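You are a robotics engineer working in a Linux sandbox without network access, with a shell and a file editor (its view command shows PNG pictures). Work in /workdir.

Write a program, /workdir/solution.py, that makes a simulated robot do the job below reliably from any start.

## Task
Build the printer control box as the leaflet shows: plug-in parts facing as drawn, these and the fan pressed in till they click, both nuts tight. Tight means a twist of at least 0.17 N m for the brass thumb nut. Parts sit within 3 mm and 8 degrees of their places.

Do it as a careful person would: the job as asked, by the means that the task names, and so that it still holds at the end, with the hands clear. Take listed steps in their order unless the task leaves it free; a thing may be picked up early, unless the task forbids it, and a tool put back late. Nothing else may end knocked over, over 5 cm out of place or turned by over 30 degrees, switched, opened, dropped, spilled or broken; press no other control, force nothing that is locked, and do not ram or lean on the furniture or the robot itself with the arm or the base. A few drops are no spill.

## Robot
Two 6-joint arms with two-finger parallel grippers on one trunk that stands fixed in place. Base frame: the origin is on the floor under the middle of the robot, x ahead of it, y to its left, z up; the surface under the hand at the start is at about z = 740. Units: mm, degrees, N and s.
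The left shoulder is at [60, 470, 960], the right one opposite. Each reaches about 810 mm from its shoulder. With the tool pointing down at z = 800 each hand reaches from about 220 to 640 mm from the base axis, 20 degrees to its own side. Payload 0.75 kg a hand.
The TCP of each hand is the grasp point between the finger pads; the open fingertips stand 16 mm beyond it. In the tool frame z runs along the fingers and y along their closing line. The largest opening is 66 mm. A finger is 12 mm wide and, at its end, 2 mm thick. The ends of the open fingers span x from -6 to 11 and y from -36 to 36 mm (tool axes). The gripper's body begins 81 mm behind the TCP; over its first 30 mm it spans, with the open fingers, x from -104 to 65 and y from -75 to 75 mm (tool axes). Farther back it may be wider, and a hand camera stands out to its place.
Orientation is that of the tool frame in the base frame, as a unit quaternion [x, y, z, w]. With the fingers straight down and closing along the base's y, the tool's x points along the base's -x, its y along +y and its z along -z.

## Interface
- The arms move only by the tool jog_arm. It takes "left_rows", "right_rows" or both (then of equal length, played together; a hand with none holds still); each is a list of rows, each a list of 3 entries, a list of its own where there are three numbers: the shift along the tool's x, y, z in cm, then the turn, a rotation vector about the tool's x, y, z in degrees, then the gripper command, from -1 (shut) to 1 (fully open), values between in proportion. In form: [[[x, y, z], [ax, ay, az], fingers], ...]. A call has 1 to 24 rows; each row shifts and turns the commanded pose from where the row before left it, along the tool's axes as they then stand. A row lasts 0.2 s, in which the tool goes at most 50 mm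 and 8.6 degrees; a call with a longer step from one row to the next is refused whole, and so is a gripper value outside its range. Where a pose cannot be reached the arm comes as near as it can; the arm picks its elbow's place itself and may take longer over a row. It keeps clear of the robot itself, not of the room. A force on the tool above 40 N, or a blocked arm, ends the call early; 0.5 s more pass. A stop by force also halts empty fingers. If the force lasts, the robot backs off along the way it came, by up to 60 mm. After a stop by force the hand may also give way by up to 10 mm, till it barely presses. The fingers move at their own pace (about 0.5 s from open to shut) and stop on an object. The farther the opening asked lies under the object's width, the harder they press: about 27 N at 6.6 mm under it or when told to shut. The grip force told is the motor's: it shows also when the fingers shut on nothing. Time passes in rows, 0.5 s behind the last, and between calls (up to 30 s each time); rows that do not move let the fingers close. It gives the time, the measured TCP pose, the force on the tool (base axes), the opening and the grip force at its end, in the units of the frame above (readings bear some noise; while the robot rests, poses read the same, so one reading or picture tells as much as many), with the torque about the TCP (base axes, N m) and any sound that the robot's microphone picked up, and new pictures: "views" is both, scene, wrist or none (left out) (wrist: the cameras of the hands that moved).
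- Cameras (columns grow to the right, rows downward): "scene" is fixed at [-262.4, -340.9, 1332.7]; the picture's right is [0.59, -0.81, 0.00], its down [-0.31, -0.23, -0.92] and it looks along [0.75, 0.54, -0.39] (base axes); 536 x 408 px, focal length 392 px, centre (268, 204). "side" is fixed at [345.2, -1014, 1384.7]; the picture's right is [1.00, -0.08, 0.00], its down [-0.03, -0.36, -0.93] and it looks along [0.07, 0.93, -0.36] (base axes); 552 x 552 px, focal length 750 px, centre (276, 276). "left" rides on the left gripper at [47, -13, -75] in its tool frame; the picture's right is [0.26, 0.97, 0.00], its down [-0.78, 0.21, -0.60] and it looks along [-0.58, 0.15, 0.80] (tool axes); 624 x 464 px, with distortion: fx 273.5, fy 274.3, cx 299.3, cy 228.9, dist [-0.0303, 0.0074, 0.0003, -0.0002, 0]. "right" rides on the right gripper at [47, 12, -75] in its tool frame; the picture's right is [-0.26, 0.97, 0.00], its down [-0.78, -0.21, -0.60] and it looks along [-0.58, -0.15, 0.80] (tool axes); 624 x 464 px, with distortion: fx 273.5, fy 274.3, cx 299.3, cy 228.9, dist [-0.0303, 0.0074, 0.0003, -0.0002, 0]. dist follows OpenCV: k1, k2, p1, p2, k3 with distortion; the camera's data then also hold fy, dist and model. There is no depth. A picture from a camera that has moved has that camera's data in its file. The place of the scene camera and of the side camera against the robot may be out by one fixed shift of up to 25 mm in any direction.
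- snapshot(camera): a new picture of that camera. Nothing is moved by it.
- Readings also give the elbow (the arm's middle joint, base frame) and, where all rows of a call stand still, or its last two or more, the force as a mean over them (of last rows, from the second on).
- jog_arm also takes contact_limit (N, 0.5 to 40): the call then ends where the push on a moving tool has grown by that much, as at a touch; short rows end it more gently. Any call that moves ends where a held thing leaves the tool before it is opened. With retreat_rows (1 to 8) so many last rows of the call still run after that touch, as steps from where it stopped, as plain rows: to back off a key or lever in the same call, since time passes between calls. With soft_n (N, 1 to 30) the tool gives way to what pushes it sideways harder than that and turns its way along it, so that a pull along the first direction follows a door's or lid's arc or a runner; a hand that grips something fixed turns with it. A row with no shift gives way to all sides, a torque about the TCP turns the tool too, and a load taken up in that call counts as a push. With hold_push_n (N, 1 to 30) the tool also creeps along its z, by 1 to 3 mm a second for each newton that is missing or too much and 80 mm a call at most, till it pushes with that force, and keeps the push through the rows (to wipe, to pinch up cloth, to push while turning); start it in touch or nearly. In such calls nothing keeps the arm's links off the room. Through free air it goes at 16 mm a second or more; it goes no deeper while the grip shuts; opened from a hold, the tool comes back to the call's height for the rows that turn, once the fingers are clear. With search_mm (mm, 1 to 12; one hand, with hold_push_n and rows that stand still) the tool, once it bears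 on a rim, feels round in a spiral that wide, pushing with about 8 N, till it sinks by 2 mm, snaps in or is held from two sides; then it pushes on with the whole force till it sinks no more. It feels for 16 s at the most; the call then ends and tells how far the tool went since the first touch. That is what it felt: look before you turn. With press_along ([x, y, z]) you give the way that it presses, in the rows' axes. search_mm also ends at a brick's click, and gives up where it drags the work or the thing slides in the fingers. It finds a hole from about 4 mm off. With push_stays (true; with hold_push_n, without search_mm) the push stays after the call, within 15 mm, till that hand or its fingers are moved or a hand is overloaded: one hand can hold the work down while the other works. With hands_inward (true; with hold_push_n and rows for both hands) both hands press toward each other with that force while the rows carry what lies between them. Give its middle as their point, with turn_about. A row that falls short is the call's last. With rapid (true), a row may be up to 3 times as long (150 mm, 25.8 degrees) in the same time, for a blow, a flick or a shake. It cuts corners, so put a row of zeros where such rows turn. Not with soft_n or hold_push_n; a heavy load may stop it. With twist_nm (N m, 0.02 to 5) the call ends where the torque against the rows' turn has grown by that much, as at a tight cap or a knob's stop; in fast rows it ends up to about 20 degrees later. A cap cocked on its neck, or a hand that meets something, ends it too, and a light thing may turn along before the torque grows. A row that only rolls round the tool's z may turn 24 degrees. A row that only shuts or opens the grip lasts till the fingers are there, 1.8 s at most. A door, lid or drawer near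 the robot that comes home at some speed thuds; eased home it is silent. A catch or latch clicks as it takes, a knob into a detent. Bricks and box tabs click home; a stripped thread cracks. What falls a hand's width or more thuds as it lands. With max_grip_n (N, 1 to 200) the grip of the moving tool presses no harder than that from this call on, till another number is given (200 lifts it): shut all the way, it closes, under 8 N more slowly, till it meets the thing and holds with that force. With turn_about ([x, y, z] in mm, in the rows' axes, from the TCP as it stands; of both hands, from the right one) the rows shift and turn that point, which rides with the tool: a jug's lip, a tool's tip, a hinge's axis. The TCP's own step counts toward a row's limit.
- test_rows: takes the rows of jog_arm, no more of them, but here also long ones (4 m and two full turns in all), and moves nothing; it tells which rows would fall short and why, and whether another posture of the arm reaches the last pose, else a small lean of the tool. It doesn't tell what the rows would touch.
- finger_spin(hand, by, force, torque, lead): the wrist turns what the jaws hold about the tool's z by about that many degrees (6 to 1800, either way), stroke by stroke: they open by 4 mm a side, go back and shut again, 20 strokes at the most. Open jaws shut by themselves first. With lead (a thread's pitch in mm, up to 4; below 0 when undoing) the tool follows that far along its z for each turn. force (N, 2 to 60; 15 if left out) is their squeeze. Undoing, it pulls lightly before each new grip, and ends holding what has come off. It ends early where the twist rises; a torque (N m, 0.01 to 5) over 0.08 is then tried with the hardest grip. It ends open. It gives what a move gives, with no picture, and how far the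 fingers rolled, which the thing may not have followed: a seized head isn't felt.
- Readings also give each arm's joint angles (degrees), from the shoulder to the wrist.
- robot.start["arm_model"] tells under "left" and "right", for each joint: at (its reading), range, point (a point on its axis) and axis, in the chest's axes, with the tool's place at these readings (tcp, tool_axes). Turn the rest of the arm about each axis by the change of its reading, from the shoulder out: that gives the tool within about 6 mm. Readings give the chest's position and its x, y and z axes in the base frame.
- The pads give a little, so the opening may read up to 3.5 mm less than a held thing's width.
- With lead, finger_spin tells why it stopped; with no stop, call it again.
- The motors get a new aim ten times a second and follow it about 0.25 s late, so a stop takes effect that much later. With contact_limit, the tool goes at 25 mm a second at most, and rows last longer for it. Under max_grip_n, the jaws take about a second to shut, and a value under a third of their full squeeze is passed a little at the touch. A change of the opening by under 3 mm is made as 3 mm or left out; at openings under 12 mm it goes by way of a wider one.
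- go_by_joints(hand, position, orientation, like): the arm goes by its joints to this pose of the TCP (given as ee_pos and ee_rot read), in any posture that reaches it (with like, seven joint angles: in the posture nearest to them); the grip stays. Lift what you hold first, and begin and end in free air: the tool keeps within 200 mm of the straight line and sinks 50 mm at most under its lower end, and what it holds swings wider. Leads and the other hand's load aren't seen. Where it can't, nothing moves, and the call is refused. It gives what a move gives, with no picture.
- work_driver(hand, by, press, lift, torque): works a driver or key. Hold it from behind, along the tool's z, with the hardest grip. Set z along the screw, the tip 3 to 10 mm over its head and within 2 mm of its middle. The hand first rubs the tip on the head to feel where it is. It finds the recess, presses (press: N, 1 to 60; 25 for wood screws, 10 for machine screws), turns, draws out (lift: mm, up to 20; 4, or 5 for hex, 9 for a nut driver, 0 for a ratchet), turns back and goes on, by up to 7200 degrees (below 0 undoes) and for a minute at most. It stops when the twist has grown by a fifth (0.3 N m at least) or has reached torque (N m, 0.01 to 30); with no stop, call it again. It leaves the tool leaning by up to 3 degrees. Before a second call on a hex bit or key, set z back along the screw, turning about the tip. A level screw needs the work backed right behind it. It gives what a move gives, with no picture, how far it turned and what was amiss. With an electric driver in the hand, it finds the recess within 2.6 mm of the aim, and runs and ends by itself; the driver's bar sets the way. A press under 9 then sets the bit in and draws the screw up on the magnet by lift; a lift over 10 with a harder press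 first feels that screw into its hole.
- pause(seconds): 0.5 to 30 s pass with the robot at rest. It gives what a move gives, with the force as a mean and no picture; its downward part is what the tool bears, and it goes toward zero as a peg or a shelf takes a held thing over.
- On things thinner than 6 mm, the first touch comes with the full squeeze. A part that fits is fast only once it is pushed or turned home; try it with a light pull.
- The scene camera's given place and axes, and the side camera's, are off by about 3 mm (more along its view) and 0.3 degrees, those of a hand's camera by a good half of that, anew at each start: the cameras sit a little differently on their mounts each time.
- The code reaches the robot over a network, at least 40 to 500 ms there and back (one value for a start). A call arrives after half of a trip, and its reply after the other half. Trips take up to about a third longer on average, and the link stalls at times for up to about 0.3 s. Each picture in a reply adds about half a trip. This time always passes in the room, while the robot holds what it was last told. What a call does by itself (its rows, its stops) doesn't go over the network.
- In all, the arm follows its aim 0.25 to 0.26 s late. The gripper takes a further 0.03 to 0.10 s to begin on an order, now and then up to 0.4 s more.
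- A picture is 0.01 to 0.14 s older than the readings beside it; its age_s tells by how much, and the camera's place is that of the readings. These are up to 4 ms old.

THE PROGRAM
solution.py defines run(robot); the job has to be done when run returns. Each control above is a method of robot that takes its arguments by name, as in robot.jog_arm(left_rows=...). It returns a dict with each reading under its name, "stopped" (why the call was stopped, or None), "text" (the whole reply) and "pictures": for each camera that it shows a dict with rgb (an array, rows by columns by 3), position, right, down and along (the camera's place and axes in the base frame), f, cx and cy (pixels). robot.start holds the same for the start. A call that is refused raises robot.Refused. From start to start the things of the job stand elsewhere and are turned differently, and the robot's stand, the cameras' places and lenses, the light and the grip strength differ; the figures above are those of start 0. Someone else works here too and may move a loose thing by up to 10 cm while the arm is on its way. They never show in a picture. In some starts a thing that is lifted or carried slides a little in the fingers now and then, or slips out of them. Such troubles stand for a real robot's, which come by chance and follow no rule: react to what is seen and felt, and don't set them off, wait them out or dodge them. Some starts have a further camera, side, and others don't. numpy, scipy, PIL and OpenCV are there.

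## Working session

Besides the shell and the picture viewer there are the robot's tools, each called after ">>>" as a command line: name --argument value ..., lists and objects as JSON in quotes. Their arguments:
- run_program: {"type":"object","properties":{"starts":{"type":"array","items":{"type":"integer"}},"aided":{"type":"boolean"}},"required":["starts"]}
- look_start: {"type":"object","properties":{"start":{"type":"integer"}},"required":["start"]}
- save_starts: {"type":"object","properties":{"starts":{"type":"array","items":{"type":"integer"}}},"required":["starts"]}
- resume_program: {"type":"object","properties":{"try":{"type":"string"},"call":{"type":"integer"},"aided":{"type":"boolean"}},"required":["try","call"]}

Start 0 reads:
time: 0.0
left_ee_pos: [299.6, 378.1, 1029.5]
left_ee_rot: [0.001, 1.0, 0.002, -0.004]
left_wrist_force: [0.2, -0.6, 0.1]
left_ft_torque: [0.0, 0.0, -0.03]
left_opening: 66.1
left_finger_force: 0.2
left_joint angles: [21.0, -18.7, 0.0, 115.2, -0.1, 84.0, 20.9]
left_elbow: [22.9, 484.0, 1262.9]
right_ee_pos: [353.5, -9.9, 974.7]
right_ee_rot: [-0.001, 1.0, -0.006, -0.004]
right_wrist_force: [-0.1, 0.3, 0.4]
right_ft_torque: [-0.04, -0.01, -0.05]
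right_opening: 66.1
right_finger_force: 0.1
right_joint angles: [57.5, 43.9, 0.0, 38.5, 0.1, 98.4, 57.3]
right_elbow: [194.8, -258.0, 1134.8]
chest position: [-0.0, -0.1, 960.0]
chest axes: [[1.0, 0.0, 0.0], [0.0, 1.0, 0.0], [0.0, 0.0, 1.0]]
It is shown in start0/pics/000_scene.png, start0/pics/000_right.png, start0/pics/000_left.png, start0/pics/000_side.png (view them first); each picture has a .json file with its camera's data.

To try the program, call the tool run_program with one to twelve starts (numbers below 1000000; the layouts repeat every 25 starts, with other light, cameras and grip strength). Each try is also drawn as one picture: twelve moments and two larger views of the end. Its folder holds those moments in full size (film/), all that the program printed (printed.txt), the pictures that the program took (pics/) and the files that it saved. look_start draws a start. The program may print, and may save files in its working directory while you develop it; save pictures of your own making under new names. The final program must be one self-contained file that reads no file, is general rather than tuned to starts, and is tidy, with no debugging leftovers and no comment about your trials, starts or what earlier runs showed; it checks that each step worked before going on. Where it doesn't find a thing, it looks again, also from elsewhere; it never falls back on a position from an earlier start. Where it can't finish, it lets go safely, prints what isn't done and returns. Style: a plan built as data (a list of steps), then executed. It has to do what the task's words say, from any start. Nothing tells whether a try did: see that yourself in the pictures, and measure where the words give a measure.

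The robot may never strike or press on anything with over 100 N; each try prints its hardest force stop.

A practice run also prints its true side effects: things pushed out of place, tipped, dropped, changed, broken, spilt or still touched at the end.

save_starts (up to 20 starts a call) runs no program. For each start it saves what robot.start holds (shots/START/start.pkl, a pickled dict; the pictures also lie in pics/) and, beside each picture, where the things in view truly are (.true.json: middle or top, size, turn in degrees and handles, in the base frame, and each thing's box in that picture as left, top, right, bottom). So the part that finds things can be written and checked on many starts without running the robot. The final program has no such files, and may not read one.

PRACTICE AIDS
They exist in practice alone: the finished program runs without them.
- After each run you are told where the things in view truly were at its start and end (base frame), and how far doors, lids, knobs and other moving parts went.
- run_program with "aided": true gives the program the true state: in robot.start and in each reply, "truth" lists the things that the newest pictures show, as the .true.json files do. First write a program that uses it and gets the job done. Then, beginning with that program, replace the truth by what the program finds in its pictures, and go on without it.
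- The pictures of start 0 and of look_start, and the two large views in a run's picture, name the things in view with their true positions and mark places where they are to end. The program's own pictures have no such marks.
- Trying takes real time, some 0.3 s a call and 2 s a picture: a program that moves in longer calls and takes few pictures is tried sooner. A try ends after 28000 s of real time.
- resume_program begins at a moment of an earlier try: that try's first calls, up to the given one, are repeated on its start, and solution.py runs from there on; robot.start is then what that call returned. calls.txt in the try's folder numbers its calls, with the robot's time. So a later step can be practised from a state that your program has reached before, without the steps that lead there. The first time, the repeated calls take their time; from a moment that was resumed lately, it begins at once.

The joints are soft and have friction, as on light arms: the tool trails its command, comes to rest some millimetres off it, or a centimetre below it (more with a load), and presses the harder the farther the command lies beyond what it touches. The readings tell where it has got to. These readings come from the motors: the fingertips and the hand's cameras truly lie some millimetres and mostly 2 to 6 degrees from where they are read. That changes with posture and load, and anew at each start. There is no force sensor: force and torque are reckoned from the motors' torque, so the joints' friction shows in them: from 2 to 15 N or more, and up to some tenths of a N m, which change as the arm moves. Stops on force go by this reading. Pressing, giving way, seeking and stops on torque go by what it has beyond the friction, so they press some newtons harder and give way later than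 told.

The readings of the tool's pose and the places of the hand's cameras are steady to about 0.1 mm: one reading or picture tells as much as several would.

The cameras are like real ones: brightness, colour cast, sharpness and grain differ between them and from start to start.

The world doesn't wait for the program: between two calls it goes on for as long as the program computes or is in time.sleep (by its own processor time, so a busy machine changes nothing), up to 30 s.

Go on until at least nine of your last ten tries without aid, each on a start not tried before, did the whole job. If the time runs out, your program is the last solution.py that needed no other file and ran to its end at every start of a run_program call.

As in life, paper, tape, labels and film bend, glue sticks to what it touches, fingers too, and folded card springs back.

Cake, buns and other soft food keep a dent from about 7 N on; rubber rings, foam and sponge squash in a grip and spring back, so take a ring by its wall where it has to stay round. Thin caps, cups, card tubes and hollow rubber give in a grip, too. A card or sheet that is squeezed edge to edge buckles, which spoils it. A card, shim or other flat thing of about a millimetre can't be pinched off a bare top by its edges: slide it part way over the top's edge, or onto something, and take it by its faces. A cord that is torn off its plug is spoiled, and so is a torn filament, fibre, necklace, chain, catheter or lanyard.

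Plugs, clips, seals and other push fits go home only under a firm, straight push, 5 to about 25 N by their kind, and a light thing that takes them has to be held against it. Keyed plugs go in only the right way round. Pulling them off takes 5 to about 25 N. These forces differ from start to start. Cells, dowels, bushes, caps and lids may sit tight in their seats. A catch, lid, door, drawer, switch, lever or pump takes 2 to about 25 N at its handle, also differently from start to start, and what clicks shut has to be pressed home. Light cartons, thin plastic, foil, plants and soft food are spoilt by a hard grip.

```bash
cd /workdir; ls -laR . | head -50; cat start0/pics/*.json; nproc; free -g; python3 -c "import cv2, numpy, scipy; print(cv2.__version__, numpy.__version__, scipy.__version__)"; python3 --version; pip list 2>/dev/null
```

```text
.:
total 16
drwxr-xr-x  4 agent agent 4096 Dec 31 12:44 .
drwxr-xr-x 22 root  root  4096 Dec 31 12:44 ..
drwxr-xr-x  2 agent agent 4096 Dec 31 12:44 pics
drwxr-xr-x  3 agent agent 4096 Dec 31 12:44 start0

./pics:
total 8
drwxr-xr-x 2 agent agent 4096 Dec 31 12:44 .
drwxr-xr-x 4 agent agent 4096 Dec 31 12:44 ..

./start0:
total 12
drwxr-xr-x 3 agent agent 4096 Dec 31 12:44 .
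drwxr-xr-x 4 agent agent 4096 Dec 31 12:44 ..
drwxr-xr-x 2 agent agent 4096 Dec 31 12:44 pics

./start0/pics:
total 1588
drwxr-xr-x 2 agent agent   4096 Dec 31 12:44 .
drwxr-xr-x 3 agent agent   4096 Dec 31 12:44 ..
-rw-r--r-- 1 agent agent    274 Jan  1  1970 000_left.json
-rw-r--r-- 1 agent agent 409799 Jan  1  1970 000_left.png
-rw-r--r-- 1 agent agent    274 Jan  1  1970 000_right.json
-rw-r--r-- 1 agent agent 349408 Jan  1  1970 000_right.png
-rw-r--r-- 1 agent agent    198 Jan  1  1970 000_scene.json
-rw-r--r-- 1 agent agent 347361 Jan  1  1970 000_scene.png
-rw-r--r-- 1 agent agent    197 Jan  1  1970 000_side.json
-rw-r--r-- 1 agent agent 486869 Jan  1  1970 000_side.png
{"position": [253.4, 365.6, 1105.2], "right": [-0.2552, 0.9669, 0.006], "down": [0.7804, 0.2023, 0.5916], "along": [0.5709, 0.1557, -0.8061], "f": 273.5, "cx": 299.3, "cy": 228.9, "fy": 274.3, "dist": [-0.0303, 0.0074, 0.0003, -0.0002, 0], "model": "radial", "age_s": 0.042}{"position": [307.5, 4.9, 1050.0], "right": [0.2532, 0.9673, -0.0123], "down": [0.7807, -0.1967, 0.5931], "along": [0.5713, -0.1598, -0.805], "f": 273.5, "cx": 299.3, "cy": 228.9, "fy": 274.3, "dist": [-0.0303, 0.0074, 0.0003, -0.0002, 0], "model": "radial", "age_s": 0.026}{"position": [-262.4, -340.9, 1332.7], "right": [0.5898, -0.8076, 0.0], "down": [-0.3113, -0.2274, -0.9227], "along": [0.7451, 0.5442, -0.3855], "f": 392.4, "cx": 268.0, "cy": 204.0, "age_s": 0.096}{"position": [345.2, -1014.0, 1384.7], "right": [0.997, -0.0771, 0.0], "down": [-0.0281, -0.3636, -0.9311], "along": [0.0718, 0.9283, -0.3647], "f": 749.9, "cx": 276.0, "cy": 276.0, "age_s": 0.072}2
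               total        used        free      shared  buff/cache   available
Mem:               3           0           3           0           0           3
Swap:              0           0           0
4.12.0 2.3.5 1.16.1
Python 3.13.15
```

View /workdir/start0/pics/000_scene.png

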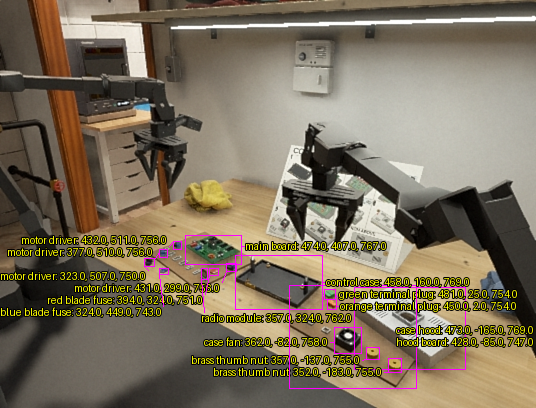

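View /workdir/start0/pics/000_right.png

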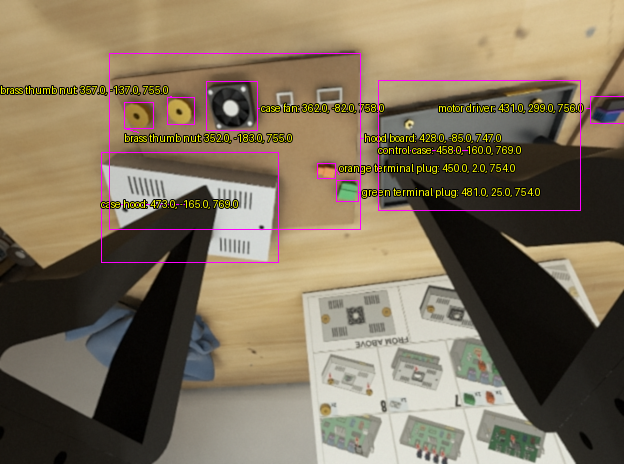

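View /workdir/start0/pics/000_left.png

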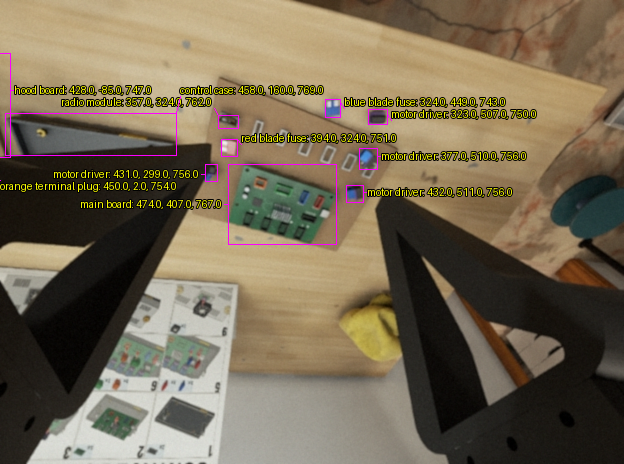

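View /workdir/start0/pics/000_side.png

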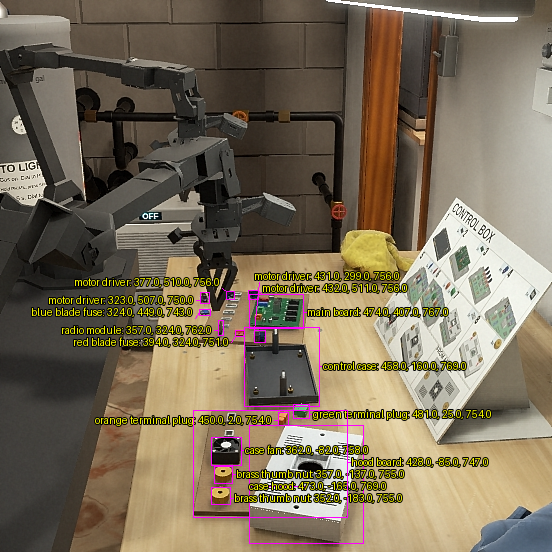

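>>> save_starts --starts '[0,1,2,3,4,5,6,7,8,9,10,11]'

```text
shots/0: start.pkl, pics/000_scene.true.json, pics/000_right.true.json, pics/000_left.true.json, pics/000_side.true.json
shots/1: start.pkl, pics/000_scene.true.json, pics/000_right.true.json, pics/000_left.true.json, pics/000_side.true.json
shots/2: start.pkl, pics/000_scene.true.json, pics/000_right.true.json, pics/000_left.true.json, pics/000_side.true.json
shots/3: start.pkl, pics/000_scene.true.json, pics/000_right.true.json, pics/000_left.true.json, pics/000_side.true.json
shots/4: start.pkl, pics/000_scene.true.json, pics/000_right.true.json, pics/000_left.true.json, pics/000_side.true.json
shots/5: start.pkl, pics/000_scene.true.json, pics/000_right.true.json, pics/000_left.true.json, pics/000_side.true.json
shots/6: start.pkl, pics/000_scene.true.json, pics/000_right.true.json, pics/000_left.true.json, pics/000_side.true.json
shots/7: start.pkl, pics/000_scene.true.json, pics/000_right.true.json, pics/000_left.true.json, pics/000_side.true.json
shots/8: start.pkl, pics/000_scene.true.json, pics/000_right.true.json, pics/000_left.true.json, pics/000_side.true.json
shots/9: start.pkl, pics/000_scene.true.json, pics/000_right.true.json, pics/000_left.true.json, pics/000_side.true.json
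shots/10: start.pkl, pics/000_scene.true.json, pics/000_right.true.json, pics/000_left.true.json, pics/000_side.true.json
shots/11: start.pkl, pics/000_scene.true.json, pics/000_right.true.json, pics/000_left.true.json, pics/000_side.true.json
```

```bash
cd /workdir; ls -R . | head -60
```

```text
.:
pics
shots
start0

./pics:

./shots:
0
1
10
11
2
3
4
5
6
7
8
9

./shots/0:
pics
start.pkl

./shots/0/pics:
000_left.json
000_left.png
000_left.true.json
000_right.json
000_right.png
000_right.true.json
000_scene.json
000_scene.png
000_scene.true.json
000_side.json
000_side.png
000_side.true.json

./shots/1:
pics
start.pkl

./shots/1/pics:
000_left.json
000_left.png
000_left.true.json
000_right.json
000_right.png
000_right.true.json
000_scene.json
000_scene.png
000_scene.true.json
000_side.json
000_side.png
000_side.true.json

./shots/10:
pics
start.pkl
```

```bash
cd /workdir; cat shots/0/pics/000_side.true.json; echo; python3 -c "
import pickle
d=pickle.load(open('shots/0/start.pkl','rb'))
for k,v in d.items():
    if k=='pictures':
        for c,p in v.items(): print(c,{a:(b if a!='rgb' else b.shape) for a,b in p.items()})
    else: print(k,':',v)
"
```

```text
{"time_s": 0.0, "things": [{"name": "main board", "centre": [474.0, 407.0, 767.0], "size": [140.0, 100.0, 22.0], "yaw": -100.0, "tilt": 0, "foot_top_z": [756.0, 778.0], "box": [249, 294, 303, 328]}, {"name": "case hood", "centre": [473.0, -165.0, 769.0], "size": [190.0, 115.0, 42.0], "yaw": -109.0, "tilt": 0, "foot_top_z": [748.0, 790.0], "box": [249, 425, 363, 543]}, {"name": "motor driver", "centre": [432.0, 511.0, 756.0], "size": [15.0, 21.0, 21.0], "yaw": -63.0, "tilt": 94, "foot_top_z": [747.0, 764.0], "box": [248, 290, 258, 299]}, {"name": "motor driver", "centre": [377.0, 510.0, 756.0], "size": [15.0, 21.0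, 21.0], "yaw": -111.0, "tilt": 97, "foot_top_z": [747.0, 765.0], "box": [226, 291, 234, 299]}, {"name": "motor driver", "centre": [323.0, 507.0, 750.0], "size": [15.0, 21.0, 21.0], "yaw": -168.0, "tilt": 180, "foot_top_z": [740.0, 761.0], "box": [200, 292, 209, 303]}, {"name": "motor driver", "centre": [431.0, 299.0, 756.0], "size": [15.0, 21.0, 21.0], "yaw": -3.0, "tilt": 94, "foot_top_z": [747.0, 764.0], "box": [254, 330, 265, 342]}, {"name": "red blade fuse", "centre": [394.0, 324.0, 751.0], "size": [5.0, 19.0, 19.0], "yaw": -92.0, "tilt": 90, "foot_top_z": [748.0, 753.0], "box": [235, 330, 244, 336]}, {"name": "blue blade fuse", "centre": [324.0, 449.0, 743.0], "size": [5.0, 19.0, 19.0], "yaw": -165.0, "tilt": 90, "foot_top_z": [740.0, 745.0], "box": [199, 309, 210, 315]}, {"name": "green terminal plug", "centre": [481.0, 25.0, 754.0], "size": [21.0, 12.0, 21.0], "yaw": 69.0, "tilt": 90, "foot_top_z": [748.0, 760.0], "box": [293, 404, 309, 418]}, {"name": "orange terminal plug", "centre": [450.0, 2.0, 754.0], "size": [12.0, 12.0, 21.0], "yaw": -110.0, "tilt": 90, "foot_top_z": [748.0, 760.0], "box": [278, 412, 288, 425]}, {"name": "radio module", "centre": [357.0, 324.0, 762.0], "size": [21.0, 6.0, 28.0], "yaw": -100.0, "tilt": 0, "foot_top_z": [748.0, 776.0], "box": [218, 320, 223, 335]}, {"name": "case fan", "centre": [362.0, -82.0, 758.0], "size": [40.0, 40.0, 20.0], "yaw": -95.0, "tilt": 0, "foot_top_z": [748.0, 768.0], "box": [211, 437, 241, 465]}, {"name": "brass thumb nut", "centre": [357.0, -137.0, 755.0], "size": [24.0, 24.0, 14.0], "yaw": -95.0, "tilt": 0, "foot_top_z": [748.0, 762.0], "box": [214, 466, 232, 483]}, {"name": "brass thumb nut", "centre": [352.0, -183.0, 755.0], "size": [24.0, 24.0, 14.0], "yaw": -95.0, "tilt": 0, "foot_top_z": [748.0, 762.0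], "box": [211, 487, 230, 504]}, {"name": "hood board", "centre": [428.0, -85.0, 747.0], "size": [250.0, 200.0, 14.0], "yaw": -95.0, "tilt": 0, "foot_top_z": [740.0, 754.0], "box": [193, 410, 347, 517]}, {"name": "control case", "centre": [458.0, 160.0, 769.0], "size": [190.0, 115.0, 58.0], "yaw": -90.0, "tilt": 0, "foot_top_z": [740.0, 798.0], "box": [244, 327, 319, 406]}]}
stopped : None
text : time: 0.0
left_ee_pos: [299.6, 378.1, 1029.5]
left_ee_rot: [0.001, 1.0, 0.002, -0.004]
left_wrist_force: [0.2, -0.6, 0.1]
left_ft_torque: [0.0, 0.0, -0.03]
left_opening: 66.1
left_finger_force: 0.2
left_joint angles: [21.0, -18.7, 0.0, 115.2, -0.1, 84.0, 20.9]
left_elbow: [22.9, 484.0, 1262.9]
right_ee_pos: [353.5, -9.9, 974.7]
right_ee_rot: [-0.001, 1.0, -0.006, -0.004]
right_wrist_force: [-0.1, 0.3, 0.4]
right_ft_torque: [-0.04, -0.01, -0.05]
right_opening: 66.1
right_finger_force: 0.1
right_joint angles: [57.5, 43.9, 0.0, 38.5, 0.1, 98.4, 57.3]
right_elbow: [194.8, -258.0, 1134.8]
chest position: [-0.0, -0.1, 960.0]
chest axes: [[1.0, 0.0, 0.0], [0.0, 1.0, 0.0], [0.0, 0.0, 1.0]]
time : 0.0
left_ee_pos : [299.6, 378.1, 1029.5]
left_ee_rot : [0.001, 1.0, 0.002, -0.004]
left_wrist_force : [0.2, -0.6, 0.1]
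left_ft_torque : [0.0, 0.0, -0.03]
left_opening : 66.1
left_finger_force : 0.2
left_joint angles : [21.0, -18.7, 0.0, 115.2, -0.1, 84.0, 20.9]
left_elbow : [22.9, 484.0, 1262.9]
right_ee_pos : [353.5, -9.9, 974.7]
right_ee_rot : [-0.001, 1.0, -0.006, -0.004]
right_wrist_force : [-0.1, 0.3, 0.4]
right_ft_torque : [-0.04, -0.01, -0.05]
right_opening : 66.1
right_finger_force : 0.1
right_joint angles : [57.5, 43.9, 0.0, 38.5, 0.1, 98.4, 57.3]
right_elbow : [194.8, -258.0, 1134.8]
chest position : [-0.0, -0.1, 960.0]
chest axes : [[1.0, 0.0, 0.0], [0.0, 1.0, 0.0], [0.0, 0.0, 1.0]]
scene {'position': array([-262.4, -340.9, 1332.7]), 'right': array([ 0.5898, -0.8076,  0.    ]), 'down': array([-0.3113, -0.2274, -0.9227]), 'along': array([ 0.7451,  0.5442, -0.3855]), 'f': 392.4, 'cx': 268.0, 'cy': 204.0, 'age_s': 0.096, 'rgb': (408, 536, 3)}
right {'position': array([ 307.5,    4.9, 1050. ]), 'right': array([ 0.2532,  0.9673, -0.0123]), 'down': array([ 0.7807, -0.1967,  0.5931]), 'along': array([ 0.5713, -0.1598, -0.805 ]), 'f': 273.5, 'cx': 299.3, 'cy': 228.9, 'fy': 274.3, 'dist': array([-0.0303,  0.0074,  0.0003, -0.0002,  0.    ]), 'model': 'radial', 'age_s': 0.026, 'rgb': (464, 624, 3)}
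left {'position': array([ 253.4,  365.6, 1105.2]), 'right': array([-0.2552,  0.9669,  0.006 ]), 'down': array([0.7804, 0.2023, 0.5916]), 'along': array([ 0.5709,  0.1557, -0.8061]), 'f': 273.5, 'cx': 299.3, 'cy': 228.9, 'fy': 274.3, 'dist': array([-0.0303,  0.0074,  0.0003, -0.0002,  0.    ]), 'model': 'radial', 'age_s': 0.042, 'rgb': (464, 624, 3)}
side {'position': array([  345.2, -1014. ,  1384.7]), 'right': array([ 0.997 , -0.0771,  0.    ]), 'down': array([-0.0281, -0.3636, -0.9311]), 'along': array([ 0.0718,  0.9283, -0.3647]), 'f': 749.9, 'cx': 276.0, 'cy': 276.0, 'age_s': 0.072, 'rgb': (552, 552, 3)}
arm_model : {'left': {'at': [21.02, -18.68, 0.01, 115.18, -0.05, 84.03, 20.91], 'range': [[-175.0, 175.0], [-104.0, 70.0], [0.0, 0.0], [2.0, 178.0], [-175.0, 175.0], [-105.0, 126.0], [-175.0, 175.0]], 'point': [[60.0, 470.0, -48.1], [60.0, 470.0, 0.0], [60.0, 470.0, 0.0], [22.9, 484.2, 303.3], [208.4, 413.0, 280.6], [301.2, 377.3, 269.3], [300.3, 377.7, 164.6]], 'axis': [[0.0, 0.0, -1.0], [0.3587, 0.9334, 0.0], [0.0, 0.0, 0.0], [0.3587, 0.9334, 0.0], [-0.9275, 0.3564, 0.1131], [0.3588, 0.9334, 0.0009], [0.0083, -0.0042, 1.0]], 'slides': [False, False, False, False, False, False, False], 'tcp': [299.6, 378.1, 69.6], 'tool_axes': [[-1.0, 0.0012, 0.0075], [0.0012, 1.0, 0.0042], [-0.0075, 0.0042, -1.0]]}, 'right': {'at': [57.46, 43.92, 0.0, 38.47, 0.05, 98.41, 57.29], 'range': [[-175.0, 175.0], [-104.0, 70.0], [0.0, 0.0], [2.0, 178.0], [-175.0, 175.0], [-105.0, 126.0], [-175.0, 175.0]], 'point': [[60.0, -470.0, -48.0], [60.0, -470.0, 0.0], [60.0, -470.0, 0.0], [195.0, -258.4, 174.8], [301.6, -91.3, 201.2], [355.0, -7.7, 214.5], [354.1, -8.9, 109.8]], 'axis': [[0.0, 0.0, 1.0], [-0.843, 0.5379, 0.0], [0.0, 0.0, 0.0], [-0.843, 0.5379, 0.0], [0.5332, 0.8356, 0.1324], [-0.8431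, 0.5378, 0.0009], [-0.0083, -0.0114, -0.9999]], 'slides': [False, False, False, False, False, False, False], 'tcp': [353.4, -10.0, 14.8], 'tool_axes': [[-1.0, -0.0023, 0.0076], [-0.0024, 0.9999, -0.0114], [-0.0075, -0.0114, -0.9999]]}}
```

```bash
cd /workdir; cat > /workdir/lst.py <<'E'
import json,glob,sys,pickle
for s in sys.argv[1:]:
    T={}
    for f in sorted(glob.glob(f'shots/{s}/pics/*.true.json')):
        for t in json.load(open(f))['things']:
            T[(t['name'],tuple(t['centre']))]=t
    d=pickle.load(open(f'shots/{s}/start.pkl','rb'))
    print('== start',s,list(d['pictures']),d['left_ee_pos'],d['right_ee_pos'],d['chest position'], [ (c,p['f'],p['rgb'].shape) for c,p in d['pictures'].items()])
    for k,t in sorted(T.items()): print('  ',t['name'],t['centre'],t['size'],t['yaw'],t['tilt'],t['foot_top_z'], {a:b for a,b in t.items() if a not in('name','centre','size','yaw','tilt','foot_top_z','box')})
E
python3 lst.py 1 2 3 4 5
```

```text
== start 1 ['scene', 'right', 'left', 'side'] [353.4, 224.5, 1028.8] [284.1, -59.2, 1052.4] [-0.1, -0.1, 960.0] [('scene', 560.5, (408, 536, 3)), ('right', 273.5, (464, 624, 3)), ('left', 273.5, (464, 624, 3)), ('side', 298.8, (552, 552, 3))]
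   brass thumb nut [425.0, -252.0, 755.0] [24.0, 24.0, 14.0] -89.0 0 [748.0, 762.0] {}
   brass thumb nut [527.0, -280.0, 755.0] [24.0, 24.0, 14.0] 3.0 0 [748.0, 762.0] {}
   case fan [425.0, -197.0, 758.0] [40.0, 40.0, 20.0] -89.0 0 [748.0, 768.0] {}
   case hood [528.0, -155.0, 769.0] [190.0, 115.0, 42.0] -85.0 0 [748.0, 790.0] {}
   control case [508.0, 60.0, 769.0] [190.0, 115.0, 58.0] -90.0 0 [740.0, 798.0] {}
   green terminal plug [423.0, -99.0, 758.0] [21.0, 12.0, 21.0] -89.0 0 [748.0, 769.0] {}
   hood board [491.0, -193.0, 747.0] [250.0, 200.0, 14.0] -89.0 0 [740.0, 754.0] {}
   main board [548.0, 258.0, 766.0] [140.0, 100.0, 22.0] -95.0 6 [747.0, 785.0] {}
   module board [478.0, 315.0, 748.0] [250.0, 200.0, 16.0] -90.0 0 [740.0, 756.0] {}
   motor driver [364.0, 218.0, 750.0] [15.0, 21.0, 21.0] -163.0 94 [739.0, 762.0] {}
   motor driver [369.0, 386.0, 751.0] [15.0, 21.0, 21.0] -178.0 111 [736.0, 766.0] {}
   motor driver [385.0, 327.0, 756.0] [15.0, 21.0, 21.0] -135.0 94 [747.0, 764.0] {}
   motor driver [507.0, 378.0, 756.0] [15.0, 21.0, 21.0] -113.0 94 [747.0, 764.0] {}
   orange terminal plug [480.0, -283.0, 754.0] [12.0, 12.0, 21.0] 79.0 90 [748.0, 760.0] {}
   radio module [417.0, 213.0, 762.0] [21.0, 6.0, 28.0] -90.0 0 [748.0, 776.0] {}
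   red blade fuse [462.0, 246.0, 751.0] [5.0, 19.0, 19.0] -147.0 90 [748.0, 753.0] {}
== start 2 ['scene', 'right', 'left', 'side'] [422.7, 232.0, 988.0] [282.4, -65.3, 1043.7] [-0.0, 0.1, 959.9] [('scene', 560.5, (408, 536, 3)), ('right', 273.5, (464, 624, 3)), ('left', 273.5, (464, 624, 3)), ('side', 498.9, (552, 552, 3))]
   blue blade fuse [420.0, 227.0, 751.0] [5.0, 19.0, 19.0] -143.0 90 [748.0, 753.0] {}
   brass thumb nut [474.0, -291.0, 755.0] [24.0, 24.0, 14.0] -97.0 0 [748.0, 762.0] {}
   brass thumb nut [480.0, -246.0, 755.0] [24.0, 24.0, 14.0] -97.0 0 [748.0, 762.0] {}
   case fan [487.0, -191.0, 758.0] [40.0, 40.0, 20.0] -97.0 0 [748.0, 768.0] {}
   case hood [588.0, -201.0, 769.0] [190.0, 115.0, 42.0] -97.0 0 [748.0, 790.0] {}
   control case [558.0, 60.0, 769.0] [190.0, 115.0, 58.0] -90.0 0 [740.0, 798.0] {}
   green terminal plug [421.0, -249.0, 746.0] [21.0, 12.0, 21.0] 79.0 90 [740.0, 752.0] {}
   main board [575.0, 394.0, 766.0] [140.0, 100.0, 22.0] -140.0 6 [746.0, 786.0] {}
   module board [512.0, 330.0, 748.0] [250.0, 200.0, 16.0] -87.0 0 [740.0, 756.0] {}
   motor driver [428.0, 301.0, 756.0] [15.0, 21.0, 21.0] 115.0 94 [747.0, 764.0] {}
   motor driver [437.0, 184.0, 748.0] [15.0, 21.0, 21.0] -115.0 94 [739.0, 756.0] {}
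   motor driver [527.0, 232.0, 756.0] [15.0, 21.0, 21.0] 4.0 94 [747.0, 764.0] {}
   motor driver [578.0, 235.0, 756.0] [15.0, 21.0, 21.0] -123.0 94 [747.0, 764.0] {}
   orange terminal plug [471.0, -73.0, 754.0] [12.0, 12.0, 21.0] -177.0 90 [748.0, 760.0] {}
   radio module [456.0, 225.0, 762.0] [21.0, 6.0, 28.0] -87.0 0 [748.0, 776.0] {}
   red blade fuse [584.0, 200.0, 747.0] [5.0, 19.0, 19.0] -73.0 117 [740.0, 753.0] {}
== start 3 ['scene', 'right', 'left', 'side'] [347.2, 232.4, 992.8] [347.9, -63.2, 972.6] [0.1, 0.1, 960.0] [('scene', 560.5, (408, 536, 3)), ('right', 273.5, (464, 624, 3)), ('left', 273.5, (464, 624, 3)), ('side', 724.4, (552, 552, 3))]
   blue blade fuse [484.0, 396.0, 751.0] [5.0, 19.0, 19.0] 172.0 90 [748.0, 753.0] {}
   brass thumb nut [429.0, -141.0, 755.0] [24.0, 24.0, 14.0] -142.0 0 [748.0, 762.0] {}
   brass thumb nut [596.0, -61.0, 749.0] [24.0, 24.0, 14.0] -87.0 15 [739.0, 759.0] {}
   case fan [418.0, -291.0, 755.0] [40.0, 40.0, 20.0] 94.0 17 [740.0, 771.0] {}
   case hood [564.0, -195.0, 769.0] [190.0, 115.0, 42.0] -90.0 0 [748.0, 790.0] {}
   green terminal plug [430.0, -74.0, 754.0] [21.0, 12.0, 21.0] 15.0 90 [748.0, 760.0] {}
   hood board [528.0, -195.0, 747.0] [250.0, 200.0, 14.0] -90.0 0 [740.0, 754.0] {}
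   main board [574.0, 355.0, 767.0] [140.0, 100.0, 22.0] 91.0 6 [748.0, 786.0] {}
   module board [528.0, 315.0, 748.0] [250.0, 200.0, 16.0] -90.0 0 [740.0, 756.0] {}
   motor driver [413.0, 379.0, 750.0] [15.0, 21.0, 21.0] 158.0 94 [739.0, 762.0] {}
   motor driver [496.0, 360.0, 756.0] [15.0, 21.0, 21.0] 167.0 94 [747.0, 764.0] {}
   motor driver [497.0, 181.0, 751.0] [15.0, 21.0, 21.0] 161.0 79 [738.0, 763.0] {}
   motor driver [581.0, 252.0, 756.0] [15.0, 21.0, 21.0] -21.0 94 [747.0, 764.0] {}
   orange terminal plug [484.0, -144.0, 754.0] [12.0, 12.0, 21.0] 150.0 90 [748.0, 760.0] {}
   radio module [467.0, 213.0, 762.0] [21.0, 6.0, 28.0] -90.0 0 [748.0, 776.0] {}
   red blade fuse [516.0, 257.0, 751.0] [5.0, 19.0, 19.0] -48.0 90 [748.0, 753.0] {}
== start 4 ['scene', 'right', 'left', 'side'] [436.3, 385.4, 1060.6] [352.0, -34.8, 997.2] [-0.1, 0.0, 960.1] [('scene', 521.7, (408, 536, 3)), ('right', 273.5, (464, 624, 3)), ('left', 273.5, (464, 624, 3)), ('side', 377.5, (552, 552, 3))]
   blue blade fuse [419.0, 350.0, 751.0] [5.0, 19.0, 19.0] 108.0 90 [748.0, 753.0] {}
   brass thumb nut [365.0, -199.0, 755.0] [24.0, 24.0, 14.0] -98.0 0 [748.0, 762.0] {}
   brass thumb nut [366.0, -89.0, 755.0] [24.0, 24.0, 14.0] -110.0 4 [747.0, 763.0] {}
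   case fan [357.0, -152.0, 758.0] [40.0, 40.0, 20.0] -104.0 0 [748.0, 768.0] {}
   case hood [474.0, -156.0, 769.0] [190.0, 115.0, 42.0] -98.0 0 [748.0, 790.0] {}
   control case [458.0, 110.0, 769.0] [190.0, 115.0, 58.0] -90.0 0 [740.0, 798.0] {}
   green terminal plug [397.0, -10.0, 750.0] [21.0, 12.0, 21.0] -138.0 93 [740.0, 761.0] {}
   hood board [439.0, -151.0, 747.0] [250.0, 200.0, 14.0] -98.0 0 [740.0, 754.0] {}
   main board [490.0, 388.0, 767.0] [140.0, 100.0, 22.0] -81.0 0 [756.0, 778.0] {}
   motor driver [329.0, 373.0, 749.0] [15.0, 21.0, 21.0] 168.0 123 [734.0, 763.0] {}
   motor driver [345.0, 436.0, 756.0] [15.0, 21.0, 21.0] 127.0 94 [747.0, 764.0] {}
   motor driver [365.0, 323.0, 756.0] [15.0, 21.0, 21.0] -157.0 96 [747.0, 764.0] {}
   motor driver [386.0, 406.0, 758.0] [15.0, 21.0, 21.0] -81.0 0 [748.0, 769.0] {}
   orange terminal plug [327.0, -102.0, 746.0] [12.0, 12.0, 21.0] 175.0 90 [740.0, 752.0] {}
   radio module [406.0, 272.0, 762.0] [21.0, 6.0, 28.0] -81.0 0 [748.0, 776.0] {}
   red blade fuse [353.0, 266.0, 743.0] [5.0, 19.0, 19.0] -86.0 90 [740.0, 745.0] {}
== start 5 ['scene', 'right', 'left', 'side'] [470.4, 372.1, 1001.0] [288.0, -32.5, 1068.6] [-0.1, -0.1, 959.9] [('scene', 560.5, (408, 536, 3)), ('right', 273.5, (464, 624, 3)), ('left', 273.5, (464, 624, 3)), ('side', 758.3, (552, 552, 3))]
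   blue blade fuse [449.0, 292.0, 751.0] [5.0, 19.0, 19.0] 15.0 90 [748.0, 753.0] {}
   brass thumb nut [421.0, -237.0, 751.0] [24.0, 24.0, 14.0] -81.0 49 [735.0, 766.0] {}
   brass thumb nut [462.0, -299.0, 755.0] [24.0, 24.0, 14.0] -90.0 0 [748.0, 762.0] {}
   case fan [422.0, -155.0, 756.0] [40.0, 40.0, 20.0] -97.0 19 [740.0, 773.0] {}
   case hood [564.0, -195.0, 769.0] [190.0, 115.0, 42.0] -90.0 0 [748.0, 790.0] {}
   control case [558.0, 60.0, 769.0] [190.0, 115.0, 58.0] -90.0 0 [740.0, 798.0] {}
   green terminal plug [432.0, -94.0, 754.0] [21.0, 12.0, 21.0] 147.0 90 [748.0, 760.0] {}
   main board [598.0, 312.0, 767.0] [140.0, 100.0, 22.0] -84.0 0 [756.0, 778.0] {}
   module board [528.0, 315.0, 748.0] [250.0, 200.0, 16.0] -90.0 0 [740.0, 756.0] {}
   motor driver [413.0, 317.0, 749.0] [15.0, 21.0, 21.0] -121.0 123 [734.0, 763.0] {}
   motor driver [422.0, 177.0, 748.0] [15.0, 21.0, 21.0] -89.0 66 [736.0, 759.0] {}
   motor driver [430.0, 419.0, 756.0] [15.0, 21.0, 21.0] 37.0 94 [747.0, 764.0] {}
   motor driver [558.0, 418.0, 756.0] [15.0, 21.0, 21.0] -44.0 94 [747.0, 764.0] {}
   orange terminal plug [475.0, -71.0, 754.0] [12.0, 12.0, 21.0] 91.0 90 [748.0, 760.0] {}
   radio module [467.0, 213.0, 762.0] [21.0, 6.0, 28.0] -90.0 0 [748.0, 776.0] {}
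   red blade fuse [502.0, 411.0, 751.0] [5.0, 19.0, 19.0] -62.0 90 [748.0, 753.0] {}
```

```bash
cd /workdir; mkdir -p v; cat > /workdir/crop.py <<'E'
import sys,cv2
# crop.py in out x0 y0 x1 y1 scale [rot180]
a=sys.argv
im=cv2.imread(a[1]); x0,y0,x1,y1=map(int,a[3:7]); s=float(a[7])
im=im[y0:y1,x0:x1]
im=cv2.resize(im,None,fx=s,fy=s,interpolation=cv2.INTER_CUBIC)
if len(a)>8: im=cv2.rotate(im,cv2.ROTATE_180)
cv2.imwrite(a[2],im)
E
python3 - <<'E'
import cv2,numpy as np
ims=[cv2.imread(f'/workdir/shots/{s}/pics/000_scene.png') for s in range(1,7)]
cv2.imwrite('/workdir/v/a.png',np.vstack([np.hstack(ims[:3]),np.hstack(ims[3:])]))
E
```

```text
(no output)
```

View /workdir/v/a.png

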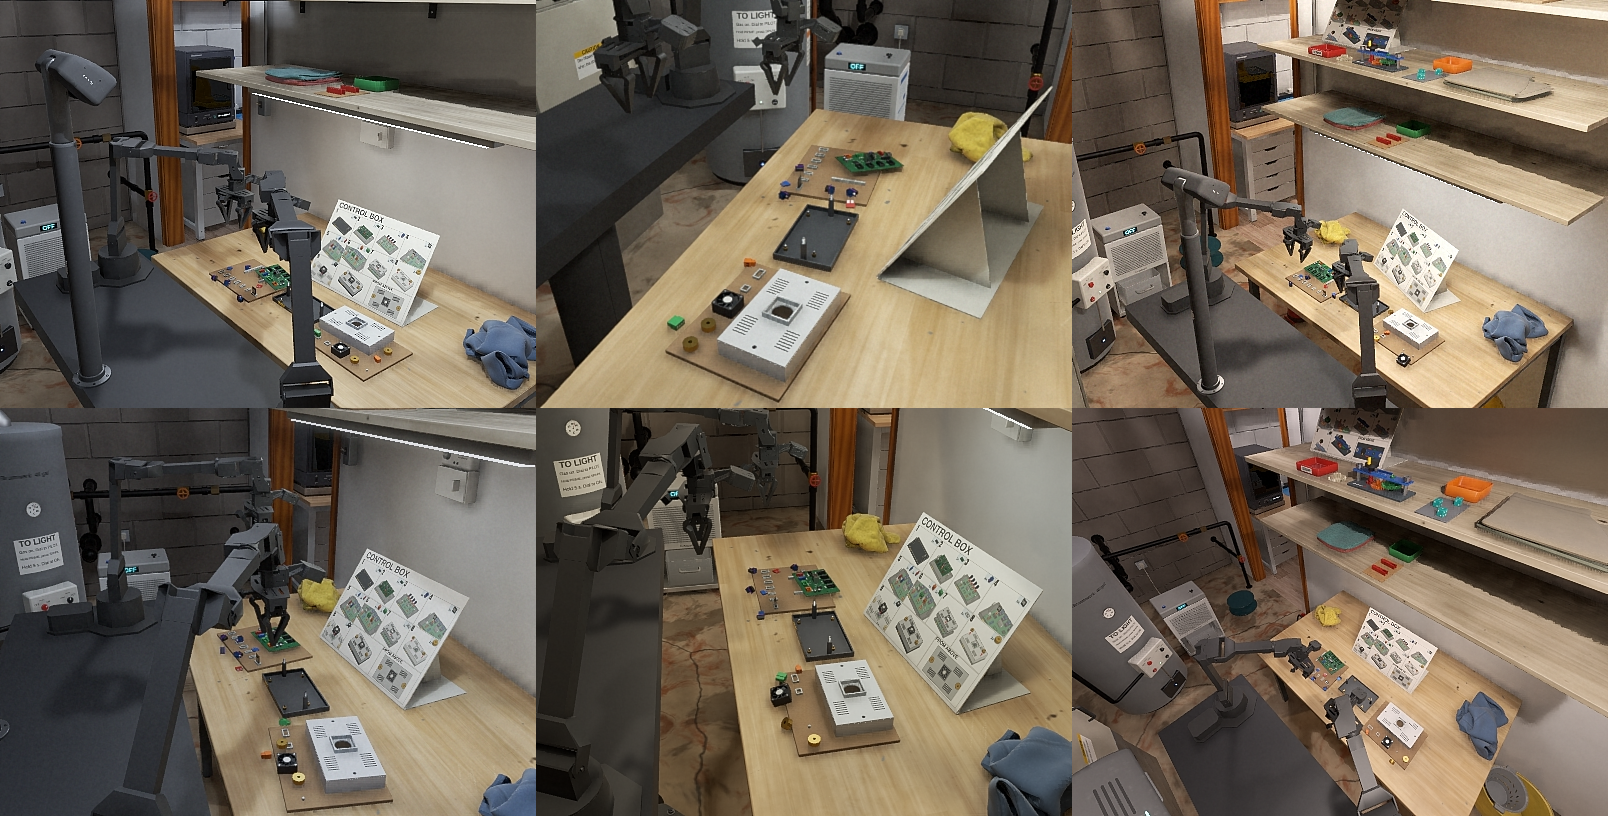

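```bash
cd /workdir
mkdir -p exp; cat > exp/lib0.py <<'E'
import numpy as np, cv2, json, pickle
from scipy.spatial.transform import Rotation as Rot
DOWN=np.array([[-1.,0,0],[0,1,0],[0,0,-1]])
def rz(d): return Rot.from_euler('z',d,degrees=True).as_matrix()
def ry(d): return Rot.from_euler('y',d,degrees=True).as_matrix()
def rx(d): return Rot.from_euler('x',d,degrees=True).as_matrix()
class Bot:
    def __init__(s,robot):
        s.r=robot; s.last=robot.start; s.cmd={}; s.g={}
        for h in('left','right'):
            s.cmd[h]=s.pose(h); s.g[h]=float(np.clip(s.last[h+'_opening']/33-1,-1,1))
    def pose(s,h): return np.array(s.last[h+'_ee_pos']),Rot.from_quat(s.last[h+'_ee_rot']).as_matrix()
    def rows(s,h,p,R,step=40,ang=8,frm=None):
        p0,R0=frm or s.cmd[h]; p=np.array(p,float)
        rv=Rot.from_matrix(R0.T@R).as_rotvec(degrees=True)
        n=int(max(1,np.ceil(np.linalg.norm(p-p0)/step),np.ceil(np.linalg.norm(rv)/ang)))
        out=[];Rc=R0
        for i in range(n):
            out.append([(Rc.T@(p-p0)/n/10).tolist(),(rv/n).tolist(),s.g[h]])
            Rc=Rc@Rot.from_rotvec(rv/n,degrees=True).as_matrix()
        return out
    def move(s,h,p,R,step=40,ang=8,frommeas=False,**k):
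        rows=s.rows(h,p,R,step,ang,s.pose(h) if frommeas else None)
        while rows:
            kk=dict(k)
            if len(rows)>24: kk.pop('views',None)
            s.last=s.r.jog_arm(**{h+'_rows':rows[:24]},**kk); rows=rows[24:]
            if s.last['stopped']: print('STOP',s.last['stopped']); break
        s.cmd[h]=(np.array(p,float),R)
        q,Q=s.pose(h)
        print(h,'t',s.last['time'],'to',np.round(p,1),'err',np.round(q-p,1),'rot',np.round(Rot.from_matrix(Q@R.T).as_rotvec(degrees=True),2),'F',s.last[h+'_wrist_force'],'J',s.last[h+'_joint angles'])
        return s.last
E
cat > exp/e1.py <<'E'
def run(robot):
    b=Bot(robot)
    h='right'
    r=b.move('left',[330,400,1000],DOWN)
    print(r['text'])
    R=ry(-80)@DOWN
    print(robot.test_rows(right_rows=b.rows(h,[520,150,950],R))['text'])
    r=b.move(h,[520,150,960],R,views='both')
    print(r['text'], r.keys())
    for y in (60,160,260):
        for x,z in ((600,860),(640,920),(670,980)):
            b.move(h,[x-30,y,z],R,views='wrist')
E
cat exp/lib0.py exp/e1.py > solution.py
```

```text
(no output)
```

>>> run_program --starts '[0]' --aided true

```text
start 0: the program ran to its end; ended at 12 s after 12 calls; force stops 0; side effects: none; picture: runs/002_start0/film.png
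truly, at the start (base frame, mm): main board middle [474.0, 407.0, 767.0], turned -100.0 degrees; case hood middle [473.0, -165.0, 769.0], turned -109.0 degrees; motor driver middle [432.0, 511.0, 756.0], turned -63.0 degrees; motor driver middle [377.0, 510.0, 756.0], turned -111.0 degrees; motor driver middle [323.0, 507.0, 750.0], turned -168.0 degrees; motor driver middle [431.0, 299.0, 756.0], turned -3.0 degrees; red blade fuse middle [394.0, 324.0, 751.0], turned -92.0 degrees; blue blade fuse middle [324.0, 449.0, 743.0], turned -165.0 degrees; green terminal plug middle [481.0, 25.0, 754.0], turned 69.0 degrees; orange terminal plug middle [450.0, 2.0, 754.0], turned -110.0 degrees; radio module middle [357.0, 324.0, 762.0], turned -100.0 degrees; case fan middle [362.0, -82.0, 758.0], turned -95.0 degrees; brass thumb nut middle [357.0, -137.0, 755.0], turned -95.0 degrees; brass thumb nut middle [352.0, -183.0, 755.0], turned -95.0 degrees; hood board middle [428.0, -85.0, 747.0], turned -95.0 degrees; control case middle [458.0, 160.0, 769.0], turned -90.0 degrees
truly, at the end (base frame, mm): main board middle [474.0, 407.0, 767.0], turned -100.0 degrees; case hood middle [473.0, -165.0, 769.0], turned -109.0 degrees; motor driver middle [432.0, 511.0, 756.0], turned -63.0 degrees; motor driver middle [377.0, 510.0, 756.0], turned -111.0 degrees; motor driver middle [323.0, 507.0, 750.0], turned -168.0 degrees; motor driver middle [431.0, 299.0, 756.0], turned -3.0 degrees; red blade fuse middle [394.0, 324.0, 751.0], turned -92.0 degrees; blue blade fuse middle [324.0, 449.0, 743.0], turned -165.0 degrees; green terminal plug middle [481.0, 25.0, 754.0], turned 69.0 degrees; orange terminal plug middle [450.0, 2.0, 754.0], turned -110.0 degrees; radio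 module middle [357.0, 324.0, 762.0], turned -100.0 degrees; case fan middle [362.0, -82.0, 758.0], turned -95.0 degrees; brass thumb nut middle [357.0, -137.0, 755.0], turned -95.0 degrees; brass thumb nut middle [352.0, -183.0, 755.0], turned -95.0 degrees; control case middle [458.0, 160.0, 769.0], turned -90.0 degrees; hood board middle [428.0, -85.0, 747.0], turned -95.0 degrees
.3, 0.0, 116.0, 0.0, 77.8, 14.4]
left_elbow: [44.1, 474.1, 1265.1]
right_ee_pos: [408.7, 42.2, 971.3]
right_ee_rot: [0.001, 0.973, -0.001, 0.229]
right_wrist_force: [1.0, 2.5, 1.2]
right_ft_torque: [-0.18, 0.18, -0.06]
right_opening: 66.1
right_finger_force: 0.0
right_joint angles: [63.1, 58.5, 0.0, 15.2, -23.5, 93.5, 59.1]
right_elbow: [190.0, -213.9, 1066.1]
right hand out of reach, approached as far as the arm can: row 4 (row 4: the arm is stretched; short by 8.0 mm and 2.0 degrees)
right joints allow a turn about the tool's z of: [110.0, -230.0]
chest position: [-0.0, -0.1, 960.0]
chest axes: [[1.0, 0.0, 0.0], [0.0, 1.0, 0.0], [0.0, 0.0, 1.0]] dict_keys(['stopped', 'text', 'time', 'left_ee_pos', 'left_ee_rot', 'left_wrist_force', 'left_ft_torque', 'left_opening', 'left_finger_force', 'left_joint angles', 'left_elbow', 'right_ee_pos', 'right_ee_rot', 'right_wrist_force', 'right_ft_torque', 'right_opening', 'right_finger_force', 'right_joint angles', 'right_elbow', 'right hand out of reach, approached as far as the arm can', "right joints allow a turn about the tool's z of", 'chest position', 'chest axes', 'truth', 'pictures'])
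right t 4.3 to [570  60 860] err [-210.5 -109.9   -2.4] rot [-1.18 53.87 -0.99] F [4.9, 10.1, -2.9] J [63.5, 32.6, 0.0, 86.1, -29.8, 54.4, 79.6]
right t 5.3 to [610  60 920] err [-181.5 -106.9  -40. ] rot [ 0.18 53.07  0.15] F [-6.0, -8.6, 0.3] J [56.6, 36.4, 0.0, 74.7, -26.8, 56.3, 69.2]
right t 6.3 to [640  60 980] err [-146.  -108.3  -86.9] rot [ 0.18 53.18  0.15] F [-9.4, -10.3, 0.2] J [50.8, 43.8, 0.0, 58.5, -23.1, 61.9, 58.9]
right t 7.9 to [570 160 860] err [-211.3 -110.2   16.7] rot [1.000e-02 5.329e+01 1.700e-01] F [-5.5, -14.2, -0.9] J [68.1, 49.0, 0.0, 52.0, -26.2, 70.4, 75.0]
right t 8.9 to [610 160 920] err [-179.2 -110.6  -40.7] rot [-0.09 53.07 -0.08] F [-7.1, -16.0, -0.5] J [61.7, 60.5, 0.0, 29.1, -24.0, 78.0, 64.1]
right t 9.9 to [640 160 980] err [-195.6 -109.8  -98.4] rot [1.000e-02 5.307e+01 1.700e-01] F [-3.5, -6.2, 0.9] J [60.5, 67.4, 0.0, 15.0, -23.2, 84.0, 60.0]
right t 10.7 to [570 260 860] err [-142.7 -199.2   18.4] rot [-0.12 53.29  0.52] F [-1.4, -3.5, 2.1] J [62.4, 68.6, 0.0, 13.2, -23.3, 85.2, 61.1]
right t 11.4 to [610 260 920] err [-182.5 -199.3  -41.5] rot [-3.000e-02  5.329e+01  5.900e-01] F [-1.2, -2.2, 1.7] J [62.3, 68.5, 0.0, 13.4, -23.3, 85.1, 61.2]
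right t 12.2 to [640 260 980] err [-211.3 -200.4 -101.2] rot [-0.12 53.29  0.52] F [-2.0, -2.2, 2.6] J [62.2, 68.5, 0.0, 13.3, -23.3, 85.2, 61.0]
```

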